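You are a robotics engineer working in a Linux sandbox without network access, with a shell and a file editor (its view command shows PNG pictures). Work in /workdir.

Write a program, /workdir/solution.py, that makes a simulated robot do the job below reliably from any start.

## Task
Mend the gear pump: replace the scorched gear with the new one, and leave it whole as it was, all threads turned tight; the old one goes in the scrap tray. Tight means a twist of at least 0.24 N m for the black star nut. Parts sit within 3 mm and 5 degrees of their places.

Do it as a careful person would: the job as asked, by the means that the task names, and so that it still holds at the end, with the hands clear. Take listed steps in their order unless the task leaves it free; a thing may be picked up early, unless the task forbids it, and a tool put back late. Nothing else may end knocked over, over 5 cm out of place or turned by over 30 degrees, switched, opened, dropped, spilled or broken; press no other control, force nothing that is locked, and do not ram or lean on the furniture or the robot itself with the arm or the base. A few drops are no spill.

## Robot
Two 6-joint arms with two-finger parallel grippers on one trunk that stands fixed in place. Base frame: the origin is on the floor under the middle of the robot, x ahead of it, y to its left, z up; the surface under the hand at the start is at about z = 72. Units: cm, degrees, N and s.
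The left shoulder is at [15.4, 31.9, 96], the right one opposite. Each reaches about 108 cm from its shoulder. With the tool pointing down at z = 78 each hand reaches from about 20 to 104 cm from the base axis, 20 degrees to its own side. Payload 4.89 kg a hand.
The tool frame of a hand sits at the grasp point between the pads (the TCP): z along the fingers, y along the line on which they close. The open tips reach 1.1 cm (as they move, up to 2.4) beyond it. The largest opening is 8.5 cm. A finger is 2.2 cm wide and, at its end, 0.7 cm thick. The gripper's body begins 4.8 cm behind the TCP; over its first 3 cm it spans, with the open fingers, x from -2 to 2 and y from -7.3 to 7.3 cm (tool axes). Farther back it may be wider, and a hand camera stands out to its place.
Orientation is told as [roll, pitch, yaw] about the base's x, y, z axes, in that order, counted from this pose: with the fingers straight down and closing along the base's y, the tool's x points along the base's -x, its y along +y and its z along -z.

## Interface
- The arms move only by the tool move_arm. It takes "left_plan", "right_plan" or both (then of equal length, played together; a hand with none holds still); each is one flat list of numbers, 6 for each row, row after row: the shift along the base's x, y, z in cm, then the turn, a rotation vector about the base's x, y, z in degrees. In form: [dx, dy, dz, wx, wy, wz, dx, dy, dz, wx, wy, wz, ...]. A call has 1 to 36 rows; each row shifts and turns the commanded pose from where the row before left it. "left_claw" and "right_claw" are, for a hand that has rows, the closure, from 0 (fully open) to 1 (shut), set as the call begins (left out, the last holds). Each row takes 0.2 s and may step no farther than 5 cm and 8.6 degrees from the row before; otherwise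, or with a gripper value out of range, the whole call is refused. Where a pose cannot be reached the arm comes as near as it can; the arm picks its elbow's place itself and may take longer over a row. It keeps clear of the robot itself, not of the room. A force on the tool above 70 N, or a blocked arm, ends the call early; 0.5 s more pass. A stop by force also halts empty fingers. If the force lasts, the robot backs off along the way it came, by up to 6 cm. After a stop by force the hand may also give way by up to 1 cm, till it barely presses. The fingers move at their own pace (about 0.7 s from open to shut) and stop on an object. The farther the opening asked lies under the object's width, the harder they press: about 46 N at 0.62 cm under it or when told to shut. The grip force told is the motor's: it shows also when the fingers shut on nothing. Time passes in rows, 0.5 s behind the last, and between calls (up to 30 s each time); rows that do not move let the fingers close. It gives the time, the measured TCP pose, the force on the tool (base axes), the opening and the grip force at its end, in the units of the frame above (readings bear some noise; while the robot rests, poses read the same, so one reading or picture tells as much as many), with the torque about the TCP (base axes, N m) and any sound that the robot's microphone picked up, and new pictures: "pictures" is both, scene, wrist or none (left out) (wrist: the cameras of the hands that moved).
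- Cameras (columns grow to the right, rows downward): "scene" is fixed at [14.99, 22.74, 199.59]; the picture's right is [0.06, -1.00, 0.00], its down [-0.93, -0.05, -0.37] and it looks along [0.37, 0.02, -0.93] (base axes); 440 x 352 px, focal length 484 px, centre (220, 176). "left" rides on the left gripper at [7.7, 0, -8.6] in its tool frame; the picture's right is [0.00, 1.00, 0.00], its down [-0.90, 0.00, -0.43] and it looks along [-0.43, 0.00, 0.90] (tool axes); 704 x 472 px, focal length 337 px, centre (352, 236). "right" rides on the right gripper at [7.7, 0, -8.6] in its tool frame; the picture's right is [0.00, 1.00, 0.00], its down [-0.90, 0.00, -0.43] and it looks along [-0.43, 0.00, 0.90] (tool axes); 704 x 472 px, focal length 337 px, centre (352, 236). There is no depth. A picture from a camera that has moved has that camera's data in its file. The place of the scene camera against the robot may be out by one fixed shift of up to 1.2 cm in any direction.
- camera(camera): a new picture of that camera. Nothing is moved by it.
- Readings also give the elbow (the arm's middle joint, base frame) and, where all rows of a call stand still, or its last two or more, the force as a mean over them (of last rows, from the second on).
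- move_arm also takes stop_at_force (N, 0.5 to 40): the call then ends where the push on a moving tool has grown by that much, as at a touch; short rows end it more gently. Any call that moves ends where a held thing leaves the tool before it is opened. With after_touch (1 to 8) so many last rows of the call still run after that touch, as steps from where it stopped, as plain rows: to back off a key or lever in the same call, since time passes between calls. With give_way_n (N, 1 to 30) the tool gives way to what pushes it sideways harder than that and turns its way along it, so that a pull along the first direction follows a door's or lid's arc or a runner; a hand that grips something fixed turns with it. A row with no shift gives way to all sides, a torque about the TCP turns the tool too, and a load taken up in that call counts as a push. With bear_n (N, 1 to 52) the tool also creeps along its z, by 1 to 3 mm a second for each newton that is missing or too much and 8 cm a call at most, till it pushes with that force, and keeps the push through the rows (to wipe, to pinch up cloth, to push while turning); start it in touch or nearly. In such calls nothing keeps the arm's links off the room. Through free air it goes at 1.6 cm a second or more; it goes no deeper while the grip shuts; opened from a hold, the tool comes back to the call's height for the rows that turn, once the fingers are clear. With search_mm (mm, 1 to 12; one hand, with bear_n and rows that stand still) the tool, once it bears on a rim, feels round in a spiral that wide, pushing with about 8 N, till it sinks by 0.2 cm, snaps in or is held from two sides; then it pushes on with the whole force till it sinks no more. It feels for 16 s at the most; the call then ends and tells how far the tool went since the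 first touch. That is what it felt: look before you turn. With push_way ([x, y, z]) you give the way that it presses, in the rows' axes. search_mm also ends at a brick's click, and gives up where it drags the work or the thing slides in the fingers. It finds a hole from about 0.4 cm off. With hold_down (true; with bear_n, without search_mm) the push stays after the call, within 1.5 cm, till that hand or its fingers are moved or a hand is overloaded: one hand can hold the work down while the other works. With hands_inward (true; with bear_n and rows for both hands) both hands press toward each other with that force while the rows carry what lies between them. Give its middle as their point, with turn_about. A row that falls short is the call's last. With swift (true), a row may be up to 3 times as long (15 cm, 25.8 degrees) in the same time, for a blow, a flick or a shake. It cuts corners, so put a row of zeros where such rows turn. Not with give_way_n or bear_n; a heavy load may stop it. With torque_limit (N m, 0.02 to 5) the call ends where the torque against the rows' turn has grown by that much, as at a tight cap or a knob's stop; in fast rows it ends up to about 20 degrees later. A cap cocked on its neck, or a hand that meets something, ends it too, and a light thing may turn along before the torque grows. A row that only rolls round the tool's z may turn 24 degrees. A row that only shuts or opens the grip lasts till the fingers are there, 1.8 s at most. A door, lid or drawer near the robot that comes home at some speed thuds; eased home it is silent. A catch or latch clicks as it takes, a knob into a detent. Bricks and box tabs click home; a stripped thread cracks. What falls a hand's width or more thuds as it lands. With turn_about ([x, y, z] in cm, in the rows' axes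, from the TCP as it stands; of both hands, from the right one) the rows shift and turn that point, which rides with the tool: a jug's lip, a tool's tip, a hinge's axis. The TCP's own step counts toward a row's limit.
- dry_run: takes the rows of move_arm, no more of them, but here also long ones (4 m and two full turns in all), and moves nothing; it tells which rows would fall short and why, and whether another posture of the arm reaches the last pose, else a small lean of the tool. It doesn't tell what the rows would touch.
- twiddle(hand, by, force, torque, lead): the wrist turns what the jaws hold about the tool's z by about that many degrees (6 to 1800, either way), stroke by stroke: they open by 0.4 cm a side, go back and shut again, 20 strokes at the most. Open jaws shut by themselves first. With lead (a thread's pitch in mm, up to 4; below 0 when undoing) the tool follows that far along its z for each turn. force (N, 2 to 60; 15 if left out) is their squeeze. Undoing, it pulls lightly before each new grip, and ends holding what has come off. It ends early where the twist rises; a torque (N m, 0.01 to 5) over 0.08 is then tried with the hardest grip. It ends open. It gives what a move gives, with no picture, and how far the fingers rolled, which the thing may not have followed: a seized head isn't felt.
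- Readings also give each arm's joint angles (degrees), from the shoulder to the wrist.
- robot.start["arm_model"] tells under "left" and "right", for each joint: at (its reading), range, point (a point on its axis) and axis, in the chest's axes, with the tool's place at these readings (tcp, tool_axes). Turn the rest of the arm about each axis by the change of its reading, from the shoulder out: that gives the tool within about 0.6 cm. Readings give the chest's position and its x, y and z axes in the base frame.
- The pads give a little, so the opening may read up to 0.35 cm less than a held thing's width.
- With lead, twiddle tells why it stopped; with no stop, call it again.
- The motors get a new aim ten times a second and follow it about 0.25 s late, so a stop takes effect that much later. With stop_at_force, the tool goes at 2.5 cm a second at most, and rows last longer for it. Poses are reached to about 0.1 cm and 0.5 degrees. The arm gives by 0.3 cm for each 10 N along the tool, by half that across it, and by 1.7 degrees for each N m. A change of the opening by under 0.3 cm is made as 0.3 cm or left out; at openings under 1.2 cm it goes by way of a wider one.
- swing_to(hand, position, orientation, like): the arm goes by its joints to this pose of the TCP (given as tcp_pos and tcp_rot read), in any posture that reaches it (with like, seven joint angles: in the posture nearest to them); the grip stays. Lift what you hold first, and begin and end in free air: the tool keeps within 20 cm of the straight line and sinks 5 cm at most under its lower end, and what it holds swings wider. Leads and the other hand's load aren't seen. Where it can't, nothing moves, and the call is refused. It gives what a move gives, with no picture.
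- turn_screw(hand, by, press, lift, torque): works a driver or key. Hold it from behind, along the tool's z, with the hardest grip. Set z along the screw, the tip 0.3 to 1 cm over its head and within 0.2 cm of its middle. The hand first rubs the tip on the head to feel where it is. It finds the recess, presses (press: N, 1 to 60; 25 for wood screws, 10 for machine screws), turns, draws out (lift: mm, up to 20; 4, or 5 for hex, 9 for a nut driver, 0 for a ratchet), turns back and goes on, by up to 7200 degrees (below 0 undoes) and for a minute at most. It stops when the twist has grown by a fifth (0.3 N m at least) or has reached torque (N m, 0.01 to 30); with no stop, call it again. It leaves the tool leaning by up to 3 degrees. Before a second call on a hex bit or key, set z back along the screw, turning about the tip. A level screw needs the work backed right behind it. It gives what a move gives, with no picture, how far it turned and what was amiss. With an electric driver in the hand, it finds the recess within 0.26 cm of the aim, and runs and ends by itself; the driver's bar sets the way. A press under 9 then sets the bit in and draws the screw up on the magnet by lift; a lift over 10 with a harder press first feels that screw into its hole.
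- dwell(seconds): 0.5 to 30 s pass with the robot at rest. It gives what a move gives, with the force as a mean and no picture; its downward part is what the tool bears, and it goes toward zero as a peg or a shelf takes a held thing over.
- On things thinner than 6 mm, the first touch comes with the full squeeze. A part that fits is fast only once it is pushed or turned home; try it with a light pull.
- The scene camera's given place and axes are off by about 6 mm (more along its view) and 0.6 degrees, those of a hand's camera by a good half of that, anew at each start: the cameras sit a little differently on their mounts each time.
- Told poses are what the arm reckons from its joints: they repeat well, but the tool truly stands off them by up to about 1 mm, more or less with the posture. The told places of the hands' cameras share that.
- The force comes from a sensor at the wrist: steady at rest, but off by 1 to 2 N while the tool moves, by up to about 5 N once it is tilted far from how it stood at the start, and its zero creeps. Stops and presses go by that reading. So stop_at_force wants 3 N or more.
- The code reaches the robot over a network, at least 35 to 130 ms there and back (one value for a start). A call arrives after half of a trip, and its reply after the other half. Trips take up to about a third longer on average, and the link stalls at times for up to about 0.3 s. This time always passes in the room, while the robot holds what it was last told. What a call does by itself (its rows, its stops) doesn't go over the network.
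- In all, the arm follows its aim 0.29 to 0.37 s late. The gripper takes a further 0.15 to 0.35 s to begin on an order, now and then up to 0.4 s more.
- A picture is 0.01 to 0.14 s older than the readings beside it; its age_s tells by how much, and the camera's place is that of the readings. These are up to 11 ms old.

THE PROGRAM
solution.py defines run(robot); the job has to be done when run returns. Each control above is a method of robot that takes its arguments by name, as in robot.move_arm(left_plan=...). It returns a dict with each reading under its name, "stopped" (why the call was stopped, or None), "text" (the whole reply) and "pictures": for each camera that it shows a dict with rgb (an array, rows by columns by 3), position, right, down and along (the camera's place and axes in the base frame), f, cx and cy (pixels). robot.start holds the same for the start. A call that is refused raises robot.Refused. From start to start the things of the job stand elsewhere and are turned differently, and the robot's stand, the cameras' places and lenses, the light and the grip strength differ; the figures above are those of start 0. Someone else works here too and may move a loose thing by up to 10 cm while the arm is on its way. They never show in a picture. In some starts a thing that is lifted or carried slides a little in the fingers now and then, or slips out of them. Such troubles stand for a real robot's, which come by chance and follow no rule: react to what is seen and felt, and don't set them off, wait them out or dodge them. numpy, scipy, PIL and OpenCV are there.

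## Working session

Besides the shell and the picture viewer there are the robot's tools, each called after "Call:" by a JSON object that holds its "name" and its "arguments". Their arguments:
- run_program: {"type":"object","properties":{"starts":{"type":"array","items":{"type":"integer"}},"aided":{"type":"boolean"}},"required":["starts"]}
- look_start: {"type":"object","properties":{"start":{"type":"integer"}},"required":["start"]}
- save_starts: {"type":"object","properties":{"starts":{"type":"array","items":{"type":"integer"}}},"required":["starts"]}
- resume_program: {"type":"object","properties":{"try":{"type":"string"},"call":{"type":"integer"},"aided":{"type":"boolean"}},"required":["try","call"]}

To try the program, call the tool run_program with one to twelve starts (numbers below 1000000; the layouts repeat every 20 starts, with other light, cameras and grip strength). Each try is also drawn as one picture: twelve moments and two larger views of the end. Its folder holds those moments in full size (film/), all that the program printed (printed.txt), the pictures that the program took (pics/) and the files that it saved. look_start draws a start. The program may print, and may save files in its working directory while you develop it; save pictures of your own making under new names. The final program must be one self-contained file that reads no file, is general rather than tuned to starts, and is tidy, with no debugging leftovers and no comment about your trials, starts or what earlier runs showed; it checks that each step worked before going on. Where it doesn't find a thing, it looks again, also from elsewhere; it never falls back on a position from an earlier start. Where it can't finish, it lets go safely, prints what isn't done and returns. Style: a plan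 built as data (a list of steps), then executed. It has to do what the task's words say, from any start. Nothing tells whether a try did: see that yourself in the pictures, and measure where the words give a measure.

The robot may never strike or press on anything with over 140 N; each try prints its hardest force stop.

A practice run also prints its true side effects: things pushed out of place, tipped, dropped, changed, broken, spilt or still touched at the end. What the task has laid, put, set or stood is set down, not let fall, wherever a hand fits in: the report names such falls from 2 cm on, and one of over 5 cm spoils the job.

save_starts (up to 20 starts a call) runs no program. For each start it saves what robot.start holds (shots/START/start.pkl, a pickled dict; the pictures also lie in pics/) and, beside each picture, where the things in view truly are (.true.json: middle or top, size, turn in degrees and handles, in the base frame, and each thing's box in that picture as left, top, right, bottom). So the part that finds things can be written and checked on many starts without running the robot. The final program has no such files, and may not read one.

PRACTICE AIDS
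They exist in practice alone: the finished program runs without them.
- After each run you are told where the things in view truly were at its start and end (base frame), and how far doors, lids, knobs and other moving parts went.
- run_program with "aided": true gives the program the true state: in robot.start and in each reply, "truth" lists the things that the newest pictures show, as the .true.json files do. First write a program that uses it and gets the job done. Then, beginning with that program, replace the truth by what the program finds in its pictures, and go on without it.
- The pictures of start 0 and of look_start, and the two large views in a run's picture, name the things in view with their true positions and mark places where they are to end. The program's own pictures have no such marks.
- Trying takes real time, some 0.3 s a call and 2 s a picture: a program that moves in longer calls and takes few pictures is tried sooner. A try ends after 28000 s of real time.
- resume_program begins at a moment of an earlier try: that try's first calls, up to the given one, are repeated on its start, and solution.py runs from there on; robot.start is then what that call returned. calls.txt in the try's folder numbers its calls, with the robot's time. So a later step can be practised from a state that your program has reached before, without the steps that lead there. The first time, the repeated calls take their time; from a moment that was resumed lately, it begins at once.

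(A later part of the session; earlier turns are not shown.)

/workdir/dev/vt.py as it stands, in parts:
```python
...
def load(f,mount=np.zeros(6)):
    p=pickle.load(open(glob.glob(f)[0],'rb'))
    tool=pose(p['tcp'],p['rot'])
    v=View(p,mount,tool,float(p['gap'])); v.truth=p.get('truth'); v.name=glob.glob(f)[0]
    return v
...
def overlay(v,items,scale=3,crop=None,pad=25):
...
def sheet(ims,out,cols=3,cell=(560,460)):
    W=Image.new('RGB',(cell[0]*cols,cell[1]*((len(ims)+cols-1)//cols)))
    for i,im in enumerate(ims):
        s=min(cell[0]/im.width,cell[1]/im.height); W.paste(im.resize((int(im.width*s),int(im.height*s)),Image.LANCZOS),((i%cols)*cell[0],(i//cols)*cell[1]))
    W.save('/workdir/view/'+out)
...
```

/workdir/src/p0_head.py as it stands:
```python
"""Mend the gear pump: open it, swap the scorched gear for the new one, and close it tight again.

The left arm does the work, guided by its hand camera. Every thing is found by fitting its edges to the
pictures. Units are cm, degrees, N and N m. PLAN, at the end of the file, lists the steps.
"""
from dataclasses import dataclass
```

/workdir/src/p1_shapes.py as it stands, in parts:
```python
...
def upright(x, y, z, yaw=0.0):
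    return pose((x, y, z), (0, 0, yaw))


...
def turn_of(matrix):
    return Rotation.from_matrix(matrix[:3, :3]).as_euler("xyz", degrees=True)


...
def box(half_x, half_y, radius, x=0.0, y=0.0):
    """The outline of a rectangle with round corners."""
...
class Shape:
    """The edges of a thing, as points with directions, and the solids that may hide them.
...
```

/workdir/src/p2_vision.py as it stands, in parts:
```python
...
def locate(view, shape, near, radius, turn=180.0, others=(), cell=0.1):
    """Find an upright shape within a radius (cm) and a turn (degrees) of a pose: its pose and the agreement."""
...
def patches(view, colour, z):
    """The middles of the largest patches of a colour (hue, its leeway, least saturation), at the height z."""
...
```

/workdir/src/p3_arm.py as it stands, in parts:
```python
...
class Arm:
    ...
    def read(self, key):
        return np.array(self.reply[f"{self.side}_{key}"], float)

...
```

```bash
cd /workdir && tail -c +9000 runs/015_start27/log.txt | cut -c1-170 | grep -v "^    #" | tail -n 120
```

```text
   = caught -> False 
   #113 t182  p[44.4  29.72 86.52] r[  0.1   0.  162.2] F[ 0.2 -0.2 -0.5] Tz-0.01 g3.24/35.3 HELD [-0.1  -0.01 -1.92] yaw -14.0 tilt 0
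   #114 t185  p[44.39 29.71 86.47] r[-0.1  0.   0.6] F[-0.3 -0.7 -1. ] Tz-0.03 g3.24/35.9 HELD [-0.09 -0.01 -1.87] yaw -176.0 tilt 0
  > lift()
  > set_down( <[44.45  9.02 71.93] [0. 0. 0.]>)
   #115 t186  p[44.43 29.68 87.28] r[-0.1  0.   0.2] F[ 0.6 -0.5 -0.8] Tz-0.04 g3.24/35.4 HELD [-0.03  0.02 -1.88] yaw -177.0 tilt 0
   #116 t188  p[44.48  9.02 87.25] r[ 0.2 -0.4  0.2] F[ 0.5 -0.7 -0.4] Tz-0.01 g3.24/36.1 HELD [-0.09 -0.03 -1.85] yaw -177.0 tilt 1
   #117 t190  p[44.52  9.02 79.08] r[ 0.2 -0.4  0.2] F[-0.2 -0.7  0.1] Tz0.0 g3.24/35.9 HELD [-0.03 -0.03 -1.88] yaw -177.0 tilt 1
   > check_grip()
    PIC v015 #118
     = locate( NUT <[44.54  9.03 76.06] [ 0.2 -0.4  0.2]> 0.15) -> (<[44.35  9.05 76.06] [ 0.1 -0.4 16.3]>, 0.77) 
    = locate_in_hand( NUT <[ 0.    0.   -3.02] [0. 0. 0.]>) -> (<[-0.19  0.02 -3.02] [ 0.   0.  15.9]>, 0.77) 
   #119 t191  p[44.72  8.99 79.03] r[ 0.2 -0.4  0.2] F[ 0.3 -0.4  0.1] Tz-0.01 g3.24/36.1 HELD [-0.03  0.   -1.93] yaw -177.0 tilt 1
   #120 t193 stop_a=5 p[44.72  8.97 75.77] r[ 0.2 -0.4  0.2] F[ 0.4 -0.3  0.5] Tz-0.01 g3.24/35.6 HELD [-0.03  0.02 -1.87] yaw -177.0 tilt 1
   #121 t196 stop_a=4 p[44.74  8.97 74.97] r[ 0.2 -0.4  0.2] F[ 1.1 -0.9  0.5] Tz0.0 g3.24/35.7 HELD [-0.05  0.02 -1.87] yaw -177.0 tilt 0 stopped in row 9 (left hand): t
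   > release()
   PIC v016 #124
   = locate( NUT <[44.45  9.02 71.93] [0. 0. 0.]> 1.50 180) -> (<[44.6   8.98 71.93] [ 0.   0.  16.7]>, 0.89) 
 > take_off( second nut)
  > free_spot( second nut)
  = free_spot -> <[36.45  9.02 71.93] [0. 0. 0.]> 
  > pick( second nut)
   > find( second nut)
    PIC v017 #130
    = locate( NUT <[44.46 20.32 81.13] [  0.    0.  -89.9]> 2.00 180) -> (<[44.44 20.3  81.13] [   0.     0.  -102.6]>, 0.86) 
   #131 t204  p[44.39 20.35 87.51] r[0.  0.  0.1] F[ 0.3 -0.8  0.8] Tz-0.01 g4.63/0.1 
   #132 t205  p[44.39 20.38 87.2 ] r[0.  0.  0.1] F[ 0.  -1.2  0.9] Tz0.0 g4.63/0.1 
   #133 t206  p[44.5  20.25 87.52] r[0.  0.  0.1] F[ 0.1 -0.5 -0.5] Tz-0.02 g4.63/0.0 
   #134 t207  p[44.47 20.24 87.25] r[0.  0.  0.1] F[ 0.9 -0.3  0.6] Tz-0.02 g4.63/0.1 
   #135 t208  p[44.4  20.34 87.52] r[0.  0.  0.1] F[ 0.3 -0.8 -0.9] Tz-0.04 g4.63/0.1 
   #136 t209  p[44.39 20.34 87.22] r[0.  0.  0.1] F[1.1 0.1 0. ] Tz-0.02 g4.63/0.0 
   #137 t212 stop_a=6 p[44.41 20.33 84.22] r[0.  0.  0.1] F[ 0.2 -0.4  0.8] Tz-0.01 g4.63/0.0 
   PIC v018 #138
   = locate( NUT <[44.44 20.3  81.13] [   0.     0.  -102.6]> 0.60 8) -> (<[44.42 20.34 81.13] [   0.     0.  -102.6]>, 0.88) 
   #139 t213 left_c=1.00 p[44.41 20.31 84.23] r[0.  0.  0.1] F[-1.2 -0.5  2.8] Tz0.16 g3.29/36.0 HELD [ 0.09 -0.01 -1.93] yaw -90.0 tilt 0
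  > unscrew( second nut)
   > regrip( second nut 0.00 -171.80)
   #149 t228  p[44.49 20.29 84.37] r[ -0.1   0.  148.2] F[ 0.2 -0.2  0.3] Tz-0.07 g3.24/35.4 HELD [-0.   -0.01 -1.97] yaw -131.0 tilt 0
   > regrip( second nut 0.11 -171.80)
   #159 t244  p[44.44 20.36 84.45] r[  0.1  -0.1 148.5] F[-0.1  2.5  0. ] Tz-0.06 g3.29/35.7 HELD [-0.09  0.02 -1.95] yaw -170.0 tilt 0
   > nut_rise( second nut)
    PIC v019 #161
    = locate( NUT <[44.46 20.32 81.53] [  0.    0.  -89.9]> 1.00) -> (<[44.62 20.19 81.53] [  0.   0. -82.]>, 0.69) 
   = nut_rise -> 0.15 
   > regrip( second nut 0.15 -171.80)
   #169 t260  p[44.49 20.3  84.51] r[  0.3  -0.2 148.3] F[ 4.5 -1.  -1. ] Tz-0.04 g3.24/34.7 HELD [-0.02 -0.02 -1.91] yaw 150.0 tilt 0
   > regrip( second nut 0.27 -171.80)
   #177 t274  p[44.46 20.32 84.6 ] r[  0.1   0.1 148.5] F[0.2 1.7 1.1] Tz-0.03 g3.29/35.5 HELD [-0.04 -0.01 -1.9 ] yaw 110.0 tilt 0
   > nut_rise( second nut)
    PIC v020 #179
    = locate( NUT <[44.46 20.32 81.53] [  0.    0.  -89.9]> 1.00) -> (<[44.43 20.32 81.53] [   0.     0.  -108.5]>, 0.85) 
   = nut_rise -> 0.43 
   > regrip( second nut 0.43 -171.80)
   #185 t287  p[44.45 20.32 84.77] r[ -0.1   0.1 148. ] F[ 0.2 -1.   0.1] Tz-0.05 g3.24/35.8 HELD [-0.05 -0.01 -1.97] yaw 70.0 tilt 0
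   > regrip( second nut 0.54 -171.80)
   #195 t303  p[44.46 20.32 84.9 ] r[  0.    0.2 148. ] F[0.3 3.2 0.8] Tz-0.05 g3.29/35.7 HELD [-0.04 -0.   -2.  ] yaw 29.0 tilt 0
   > caught()
   = caught -> True 
   > nut_rise( second nut)
    PIC v021 #199
    = locate( NUT <[44.46 20.32 81.53] [  0.    0.  -89.9]> 1.00) -> (<[44.3  20.37 81.53] [  0.    0.  -88.9]>, 0.66) 
   = nut_rise -> 0.60 
   > regrip( second nut 0.60 -171.80)
   #209 t322  p[44.47 20.32 84.98] r[  0.3   0.  147.8] F[ 0.4 -1.  -0.7] Tz-0.03 g3.24/35.8 HELD [-0.04 -0.01 -1.88] yaw -11.0 tilt 0
   > caught()
   = caught -> False 
   #211 t325  p[44.46 20.31 86.48] r[  0.3   0.  147.8] F[ 0.5  0.3 -0.5] Tz-0.04 g3.24/35.1 HELD [-0.04 -0.02 -1.88] yaw -11.0 tilt 0
   #212 t327  p[44.44 20.3  86.45] r[-0.1 -0.1  0. ] F[ 0.4 -0.8  0.1] Tz-0.03 g3.24/36.4 HELD [-0.04  0.   -1.95] yaw -159.0 tilt 0
  > lift()
  > set_down( <[36.45  9.02 71.93] [0. 0. 0.]>)
   #213 t328  p[44.47 20.31 87.38] r[-0.1 -0.1  0. ] F[ 0.9 -0.4 -0.4] Tz-0.04 g3.24/35.9 HELD [-0.07 -0.01 -1.88] yaw -159.0 tilt 0
   #214 t330  p[36.44  8.98 87.27] r[-0.1 -0.1  0. ] F[ 0.3  0.  -0.3] Tz-0.03 g3.24/36.2 HELD [-0.04  0.02 -1.87] yaw -159.0 tilt 0
   #215 t332  p[36.46  8.98 79.05] r[-0.1 -0.1  0. ] F[ 0.5 -1.3  0.3] Tz-0.01 g3.24/35.8 HELD [-0.06  0.02 -1.95] yaw -159.0 tilt 0
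   > check_grip()
    PIC v022 #216
     = locate( NUT <[36.47  8.97 75.96] [-0.1 -0.1 -0. ]> 0.15) -> (<[36.4   8.99 75.96] [ -0.1  -0.1 -17.2]>, 0.81) 
    = locate_in_hand( NUT <[ 0.    0.   -3.09] [0. 0. 0.]>) -> (<[-0.07  0.02 -3.09] [  0.    0.  -16.9]>, 0.81) 
   #217 t333  p[36.54  8.99 79.04] r[-0.1 -0.1  0. ] F[ 0.3 -0.7  0.4] Tz-0.02 g3.24/35.9 HELD [-0.04  0.01 -1.94] yaw -159.0 tilt 0
   #218 t335 stop_a=5 p[36.54  8.97 75.89] r[-0.1 -0.1  0. ] F[-0.1 -0.4  0.1] Tz-0.02 g3.24/36.1 HELD [-0.04  0.03 -1.89] yaw -159.0 tilt 0
   #219 t337 stop_a=4 p[36.56  8.98 74.95] r[-0.1 -0.1  0. ] F[ 0.1 -1.3  0.2] Tz-0.02 g3.24/35.3 HELD [-0.06 -0.08 -1.85] yaw -159.0 tilt 0 stopped in row 9 (left hand):
   > release()
   PIC v023 #222
   = locate( NUT <[36.45  9.02 71.93] [0. 0. 0.]> 1.50 180) -> (<[36.45  8.96 71.93] [  0.    0.  -17.2]>, 0.88) 
 > take_off( cover)
  > free_spot( cover)
  = free_spot -> <[36.45 43.02 71.93] [  0.    0.  -89.9]> 
  > pick( cover)
   > find( cover)
    PIC v024 #228
    = locate( COVER <[44.45 25.02 78.93] [  0.    0.  -89.9]> 2.00 15) -> (<[44.47 25.   78.93] [  0.    0.  -89.8]>, 0.87) 
   #229 t348  p[44.52 25.1  84.86] r[ -0.1  -0.1 -90.2] F[ 0.2 -0.3  0.4] Tz0.0 g7.44/0.2 
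   #230 t349  p[44.51 25.11 84.57] r[ -0.2  -0.1 -90.2] F[ 0.7 -0.2  0.9] Tz-0.02 g7.44/0.0 
   #231 t350  p[44.49 25.02 84.78] r[ -0.1  -0.1 -89.7] F[-0.1 -0.5  0. ] Tz-0.02 g7.44/0.2 
   #232 t350  p[44.44 24.93 84.48] r[ -0.2  -0.1 -89.7] F[ 0.5 -0.3  0.1] Tz-0.01 g7.44/0.0 
   #233 t351  p[44.44 25.01 84.87] r[  0.5   0.3 -89.7] F[ 0.1 -0.7  0. ] Tz-0.02 g7.44/0.0 
   #234 t352  p[44.46 25.01 84.56] r[  0.4   0.3 -89.7] F[ 0.6 -1.1  0.3] Tz-0.03 g7.44/0.2 
   #235 t355 stop_a=6 p[44.46 25.   81.5 ] r[  0.4   0.3 -89.7] F[0.1 0.  0.8] Tz0.0 g7.44/0.0 
   PIC v025 #236
   = locate( COVER <[44.47 25.   78.93] [  0.    0.  -89.8]> 0.60 4) -> (<[44.48 25.03 78.93] [  0.    0.  -89.9]>, 0.81) 
   #237 t358 left_c=1.00 p[44.45 25.   81.5 ] r[  0.4   0.3 -89.7] F[-0.7  0.3  1.8] Tz-0.01 g5.21/35.7 HELD [ 0.01  0.04 -1.2 ] yaw -90.0 tilt 0
  > lift()
   #238 t360 stop_a=20 p[44.43 25.02 85.14] r[  0.5   0.3 -89.7] F[ 0.  -1.1 -4. ] Tz-0.03 g5.21/36.2 HELD [ 0.03  0.06 -1.14] yaw -90.0 tilt 0
  > set_down( <[36.45 43.02 71.93] [  0.    0.  -89.9]>)
   #239 t361  p[44.43 25.02 86.71] r[  0.4   0.3 -89.7] F[ 0.4  0.1 -4.1] Tz-0.03 g5.21/36.2 HELD [ 0.03  0.06 -1.21] yaw -90.0 tilt 0
   #240 t363  p[36.48 42.97 86.7 ] r[ -0.2  -0.2 -89.8] F[ 0.8 -0.2 -3.7] Tz-0.01 g5.21/35.8 HELD [-0.03  0.02 -1.2 ] yaw -90.0 tilt 1
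   #241 t365  p[36.45 43.06 78.44] r[ -0.2  -0.2 -89.8] F[-0.1 -0.8 -3.4] Tz-0.03 g5.21/36.0 HELD [-0.04  0.05 -1.14] yaw -90.0 tilt 1
   > check_grip()
    PIC v026 #242
    = locate_in_hand( COVER <[-0.01  0.   -2.57] [0. 0. 0.]>) -> (<[ 0.03 -0.01 -2.58] [-0.1 -0.5 -0. ]>, 0.83) 
   #243 t366  p[36.44 43.07 78.46] r[ -0.1   0.3 -89.8] F[ 0.  -0.7 -3.6] Tz-0.01 g5.21/35.8 HELD [-0.02  0.06 -1.16] yaw -90.0 tilt 1
   #244 t368 stop_a=5 p[36.52 43.08 75.18] r[ -0.1   0.3 -89.8] F[ 0.5 -0.4 -2.6] Tz-0.01 g5.21/35.4 HELD [-0.01 -0.02 -1.18] yaw -90.0 tilt 1
   #245 t370 stop_a=4 p[36.49 43.01 74.49] r[ -0.1   0.3 -89.8] F[ 0.  -0.2 -3.4] Tz0.0 g5.21/35.8 HELD [ 0.02  0.01 -1.19] yaw -90.0 tilt 0 stopped in row 7 (left hand):
   > release()
   PIC v027 #248
   = locate( COVER <[36.45 43.02 71.93] [  0.    0.  -89.9]> 1.50 10) -> (<[36.49 43.   71.93] [  0.   0. -90.]>, 0.92) 
 > take_off( wear plate)
  > free_spot( wear plate)
  !! free_spot Trouble('there is no room to put the wear plate down')
 !! take_off Trouble('there is no room to put the wear plate down')
 END mount [ 0.01 -0.13 -0.16  0.1   0.14 -0.08] pump <[44.45 25.02 71.93] [  0.    0.  -89.9]>
```

```bash
cd /workdir && cat dev/e1.py; cat runs/016_start27/printed.txt | cut -c1-200 | head -60; python - <<'E'
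import pickle
p=pickle.load(open('/workdir/runs/015_start27/v009.pkl','rb'))
for t in p['truth']: print(t)
E
```

```text
def run(robot):
    a=Arm(robot,"left"); Arm(robot,"right").go(REST,(0,0,0)); a.go((45,25,95),(0,0,-90)); f=open("e.txt","w"); rng=np.random.default_rng(1)
    def rep(tag): print(tag,a.read("tcp_pos")-a.place,wrap(a.read("tcp_rot")-a.turn),file=f)
    rep("start")
    for i in range(6): a.move(a.place+(0,0,.3*(-1)**i)); rep("z.3")
    for i in range(3): a.move(); rep("zero")
    for i in range(6): a.move(a.place+(*rng.uniform(-.08,.08,2),.3*(-1)**i)); rep("z.3+lat")
    for i in range(6): a.move(a.place+(0,0,.3*(-1)**i),a.turn+rng.uniform(-.3,.3,3)); rep("z.3+rot")
    for i in range(6): a.move(a.place+(0,0,.15*(-1)**i)); rep("z.15")
    for i in range(6): a.move(a.place+(0,0,3*(-1)**i),step=.2); rep("z3 slow")
    for i in range(6): a.move(a.place+(0,0,3*(-1)**i)); rep("z3")
    for i in range(6): a.move(a.place+(.5*(-1)**i,.5*(-1)**i,0)); rep("lat.7")
    for i in range(6): a.move(None,a.turn+np.array((1,1,1))*(-1)**i); rep("rot1.7")
    for i in range(6): a.move(a.place+(0,0,.3*(-1)**i),a.turn+np.array((0,0,1.5))*(-1)**i); rep("z.3 yaw1.5")
{'name': 'new gear', 'centre': [54.6, 10.9, 75.5], 'size': [3.8, 3.7, 5.0], 'yaw': -78.0, 'tilt': 0, 'foot_top_z': [73.0, 78.0]}
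{'name': 'bronze wear plate', 'centre': [44.5, 25.0, 78.6], 'size': [12.0, 5.8, 0.8], 'yaw': -90.0, 'tilt': 0, 'foot_top_z': [78.2, 79.0]}
{'name': 'gear pump cover', 'centre': [44.5, 25.0, 80.3], 'size': [11.6, 5.2, 2.6], 'yaw': -90.0, 'tilt': 0, 'foot_top_z': [79.0, 81.6]}
{'name': 'black star nut', 'centre': [44.5, 29.7, 82.3], 'size': [3.3, 3.2, 2.1], 'yaw': -90.0, 'tilt': 0, 'foot_top_z': [81.2, 83.3]}
{'name': 'black star nut', 'centre': [44.5, 20.3, 82.3], 'size': [3.3, 3.2, 2.1], 'yaw': -90.0, 'tilt': 0, 'foot_top_z': [81.2, 83.3]}
{'name': 'scrap', 'top': [55.0, 47.0, 72.4], 'size': [12.4, 9.4], 'yaw': -90.0}
{'name': 'gear pump leaflet', 'centre': [72.9, 29.3, 85.3], 'size': [42.0, 19.3, 26.5], 'yaw': -93.0, 'tilt': 0, 'foot_top_z': [72.0, 98.5]}
{'name': 'wooden gear holder', 'centre': [54.6, 10.9, 72.9], 'size': [7.0, 7.0, 1.8], 'yaw': -78.0, 'tilt': 0, 'foot_top_z': [72.0, 73.8]}
{'name': 'blue hose coupler', 'centre': [41.9, -28.2, 72.8], 'size': [1.6, 1.6, 4.8], 'yaw': -127.0, 'tilt': 90, 'foot_top_z': [72.0, 73.6]}
{'name': 'blue hose coupler', 'centre': [35.8, -28.2, 72.8], 'size': [1.6, 1.6, 4.8], 'yaw': -146.0, 'tilt': 90, 'foot_top_z': [72.0, 73.6]}
{'name': 'blue hose coupler', 'centre': [46.5, -28.2, 72.8], 'size': [1.6, 1.6, 4.8], 'yaw': -146.0, 'tilt': 90, 'foot_top_z': [72.0, 73.6]}
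{'name': 'scrap tray', 'centre': [55.0, 47.0, 73.5], 'size': [13.0, 10.0, 3.0], 'yaw': -90.0, 'tilt': 0, 'foot_top_z': [72.0, 75.0]}
{'name': 'blue hose coupler', 'centre': [52.6, -28.2, 72.8], 'size': [1.6, 1.6, 4.8], 'yaw': -127.0, 'tilt': 90, 'foot_top_z': [72.0, 73.6]}
```

```bash
cd /workdir && cat runs/016_start27/e.txt | cut -c1-120; cat > dev/t8.py <<'E'
exec(open('/workdir/src/p0_head.py').read())
exec(open('/workdir/dev/vt.py').read())
m=np.array([ 0.01,-0.13,-0.16,0.1,0.14,-0.08])
ims=[Image.fromarray(load(f'runs/015_start27/v00{k}.pkl',m).rgb.astype(np.uint8)) for k in (7,8,9)]
b,c=pickle.load(open('runs/015_start27/bench.pk','rb'))
ims.append(Image.fromarray((b[::-1,::-1]*255).astype(np.uint8)).convert('RGB'))
sheet(ims,'m1.png',2,(704,472))
E
python dev/t8.py
```

```text
start [-0.03  0.01  0.04] [-0.1 -0.1  0.3]
z.3 [0.   0.01 0.07] [-0.1 -0.1 -0.2]
z.3 [-0.02  0.01  0.06] [-0.1 -0.1 -0.2]
z.3 [-0.02  0.    0.07] [-0.1 -0.1 -0.2]
z.3 [0.   0.   0.06] [-0.1 -0.1 -0.2]
z.3 [-0.02  0.02  0.07] [-0.1 -0.1 -0.2]
z.3 [-0.03  0.    0.08] [-0.1 -0.1 -0.2]
zero [-0.03  0.    0.08] [-0.1 -0.1 -0.2]
zero [-0.03  0.    0.08] [-0.1 -0.1 -0.2]
zero [-0.03  0.    0.08] [-0.1 -0.1 -0.2]
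z.3+lat [-0.01  0.03  0.06] [-0.1 -0.1 -0.2]
z.3+lat [0.07 0.06 0.05] [-0.1 -0.1 -0.2]
z.3+lat [-0.    0.01  0.06] [-0.1 -0.1 -0.2]
z.3+lat [0.05 0.01 0.06] [-0.1 -0.1 -0.2]
z.3+lat [ 0.01 -0.03  0.07] [-0.1 -0.1 -0.2]
z.3+lat [-0.04 -0.05  0.04] [-0.1 -0.1 -0.2]
z.3+rot [0.01 0.08 0.06] [ 0.   -0.27 -0.08]
z.3+rot [0.   0.07 0.02] [ 0.03 -0.05 -0.02]
z.3+rot [0.   0.07 0.05] [ 0.21  0.09 -0.17]
z.3+rot [0.01 0.06 0.02] [-0.16  0.2   0.04]
z.3+rot [0.   0.07 0.04] [ 0.06 -0.04  0.01]
z.3+rot [-0.01  0.05  0.04] [ 0.2   0.17 -0.27]
z.15 [-0.02  0.08  0.05] [ 0.2   0.17 -0.27]
z.15 [-0.01  0.06 -0.01] [ 0.2   0.17 -0.27]
z.15 [-0.01  0.04  0.07] [ 0.2   0.17 -0.27]
z.15 [-0.02  0.06  0.  ] [ 0.2   0.17 -0.27]
z.15 [0.   0.05 0.05] [ 0.2   0.17 -0.27]
z.15 [-0.01  0.06  0.01] [ 0.2   0.17 -0.27]
z3 slow [-0.02  0.05  0.07] [ 0.2   0.17 -0.27]
z3 slow [-0.01  0.06  0.06] [ 0.2   0.17 -0.27]
z3 slow [-0.02  0.06  0.02] [ 0.2   0.17 -0.27]
z3 slow [0.   0.06 0.06] [ 0.2   0.17 -0.27]
z3 slow [0.   0.06 0.  ] [ 0.2   0.17 -0.27]
z3 slow [0.   0.07 0.05] [ 0.2   0.17 -0.27]
z3 [0.05 0.06 0.01] [ 0.2   0.17 -0.27]
z3 [ 0.02 -0.03  0.03] [ 0.2   0.17 -0.27]
z3 [0.03 0.   0.01] [ 0.2   0.17 -0.27]
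z3 [0.02 0.02 0.02] [ 0.2   0.17 -0.27]
z3 [-0.03  0.01  0.09] [ 0.2   0.17 -0.27]
z3 [0.01 0.   0.02] [ 0.2   0.17 -0.27]
lat.7 [0.03 0.02 0.04] [ 0.2   0.17 -0.27]
lat.7 [0.04 0.   0.03] [ 0.2   0.17 -0.27]
lat.7 [0.02 0.04 0.06] [ 0.2   0.17 -0.27]
lat.7 [0.   0.   0.03] [ 0.2   0.17 -0.27]
lat.7 [-0.01 -0.01  0.04] [ 0.2   0.17 -0.27]
lat.7 [ 0.02 -0.02  0.03] [ 0.2   0.17 -0.27]
rot1.7 [ 0.01 -0.04  0.04] [-0.1   0.07 -0.17]
rot1.7 [ 0.01 -0.03  0.03] [ 0.2   0.17 -0.17]
rot1.7 [ 0.01 -0.04  0.04] [-0.1   0.07 -0.17]
rot1.7 [ 0.01 -0.03  0.03] [ 0.2   0.17 -0.17]
rot1.7 [ 0.01 -0.04  0.04] [-0.1   0.07 -0.17]
rot1.7 [ 0.01 -0.03  0.03] [ 0.2   0.17 -0.17]
z.3 yaw1.5 [ 0.   -0.04  0.05] [ 0.2   0.17 -0.17]
z.3 yaw1.5 [ 0.01 -0.03  0.04] [ 0.2   0.17 -0.17]
z.3 yaw1.5 [ 0.   -0.01  0.04] [ 0.2   0.17 -0.17]
z.3 yaw1.5 [ 0.01 -0.04  0.06] [0.1  0.17 0.03]
z.3 yaw1.5 [ 0.   -0.01  0.08] [ 0.1   0.17 -0.07]
z.3 yaw1.5 [0.01 0.   0.04] [ 0.1   0.17 -0.07]
```

View /workdir/view/m1.png

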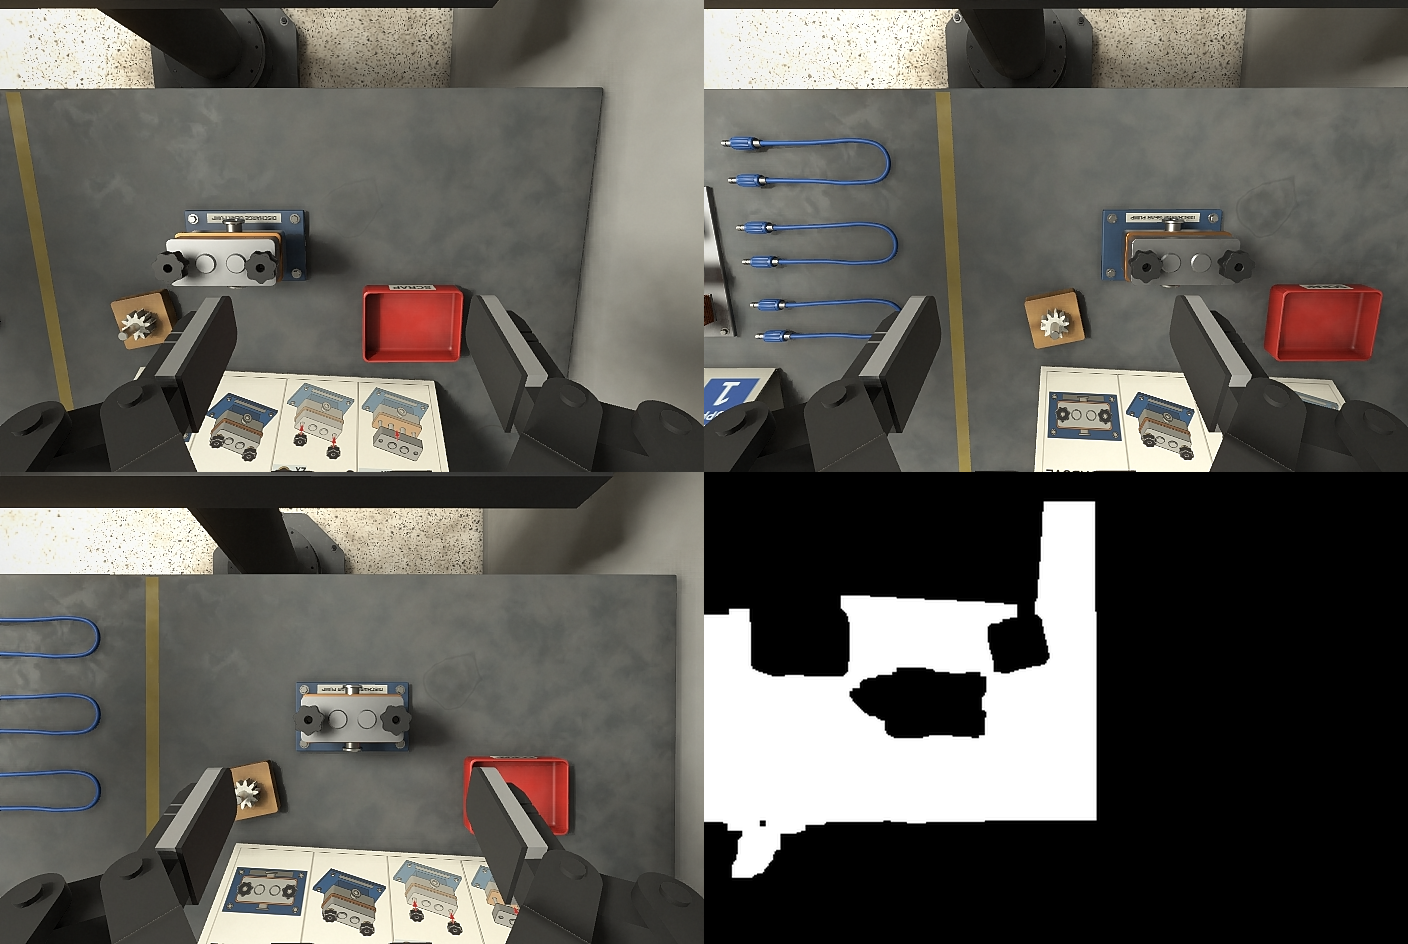

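```bash
cd /workdir && sed -i '1s#.*#import sys,pickle,glob,time\nexec(open("/workdir/src/p0_head.py").read())#' dev/vt.py && cat > dev/t9.py <<'E'
exec(open('/workdir/dev/vt.py').read())
m=np.array([ 0.01,-0.13,-0.16,0.1,0.14,-0.08])
models={'two':Shape([(box(6.5,5,.8),3.0),(box(6.2,4.7,.55),3.0)],[],180,.25),
'foot':Shape([(box(6.5,5,.8),3.0),(box(6.2,4.7,.55),3.0),(box(6.5,5,.8),0.0)],[(0,0,6.5,5,.8,0,2.9)],180,.25),
'footonly':Shape([(box(6.5,5,.8),3.0),(box(6.5,5,.8),0.0)],[(0,0,6.5,5,.8,0,2.9)],180,.25)}
ims=[]
for n,S in models.items():
  out=[]
  for k in (7,8,9):
    v=load(f'runs/015_start27/v00{k}.pkl',m)
    for x,y,_ in patches(v,(0,14,.4),74):
        p,sc=locate(v,S,upright(x,y,71.93),4,cell=.2); out.append(f'{p[0,3]:.2f},{p[1,3]:.2f},{turn_of(p)[2]:.0f}:{sc:.2f}')
    if k<9: ims.append(overlay(v,[(S,upright(55,47,71.93,-90))],4))
  print(n,out)
sheet(ims,'m1.png',2,(600,420))
E
python dev/t9.py; ls runs/013_start1 | head -30
```

```text
two ['54.87,47.28,-90:0.69', '54.71,46.93,-91:0.71', '54.57,46.98,-90:0.70', '56.06,44.74,0:0.41']
foot ['54.88,47.29,90:0.62', '54.81,47.23,90:0.56', '54.86,46.98,-90:0.66', '56.35,44.72,-0:0.35']
footonly ['54.88,46.98,90:0.72', '55.02,47.24,-90:0.66', '55.13,47.96,-90:0.63', '56.60,44.66,-1:0.36']
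01_survey.pkl
02_cal0.pkl
03_cal1.pkl
04_cal2.pkl
05_cal3.pkl
06_cal4.pkl
07_nut0_hover.pkl
08_nut0_around.pkl
09_nut0_lifted.pkl
10_nut0_carried.pkl
11_nut0_put.pkl
12_nut1_hover.pkl
13_nut1_around.pkl
14_nut1_lifted.pkl
15_nut1_carried.pkl
16_nut1_put.pkl
17_cover_hover.pkl
18_cover_around.pkl
19_cover_lifted.pkl
20_cover_carried.pkl
21_cover_put.pkl
22_plate_hover.pkl
23_plate_around.pkl
24_plate_lifted.pkl
25_plate_carried.pkl
26_plate_put.pkl
27_open0.pkl
28_old_hover.pkl
29_old_around.pkl
30_old_lifted.pkl
```

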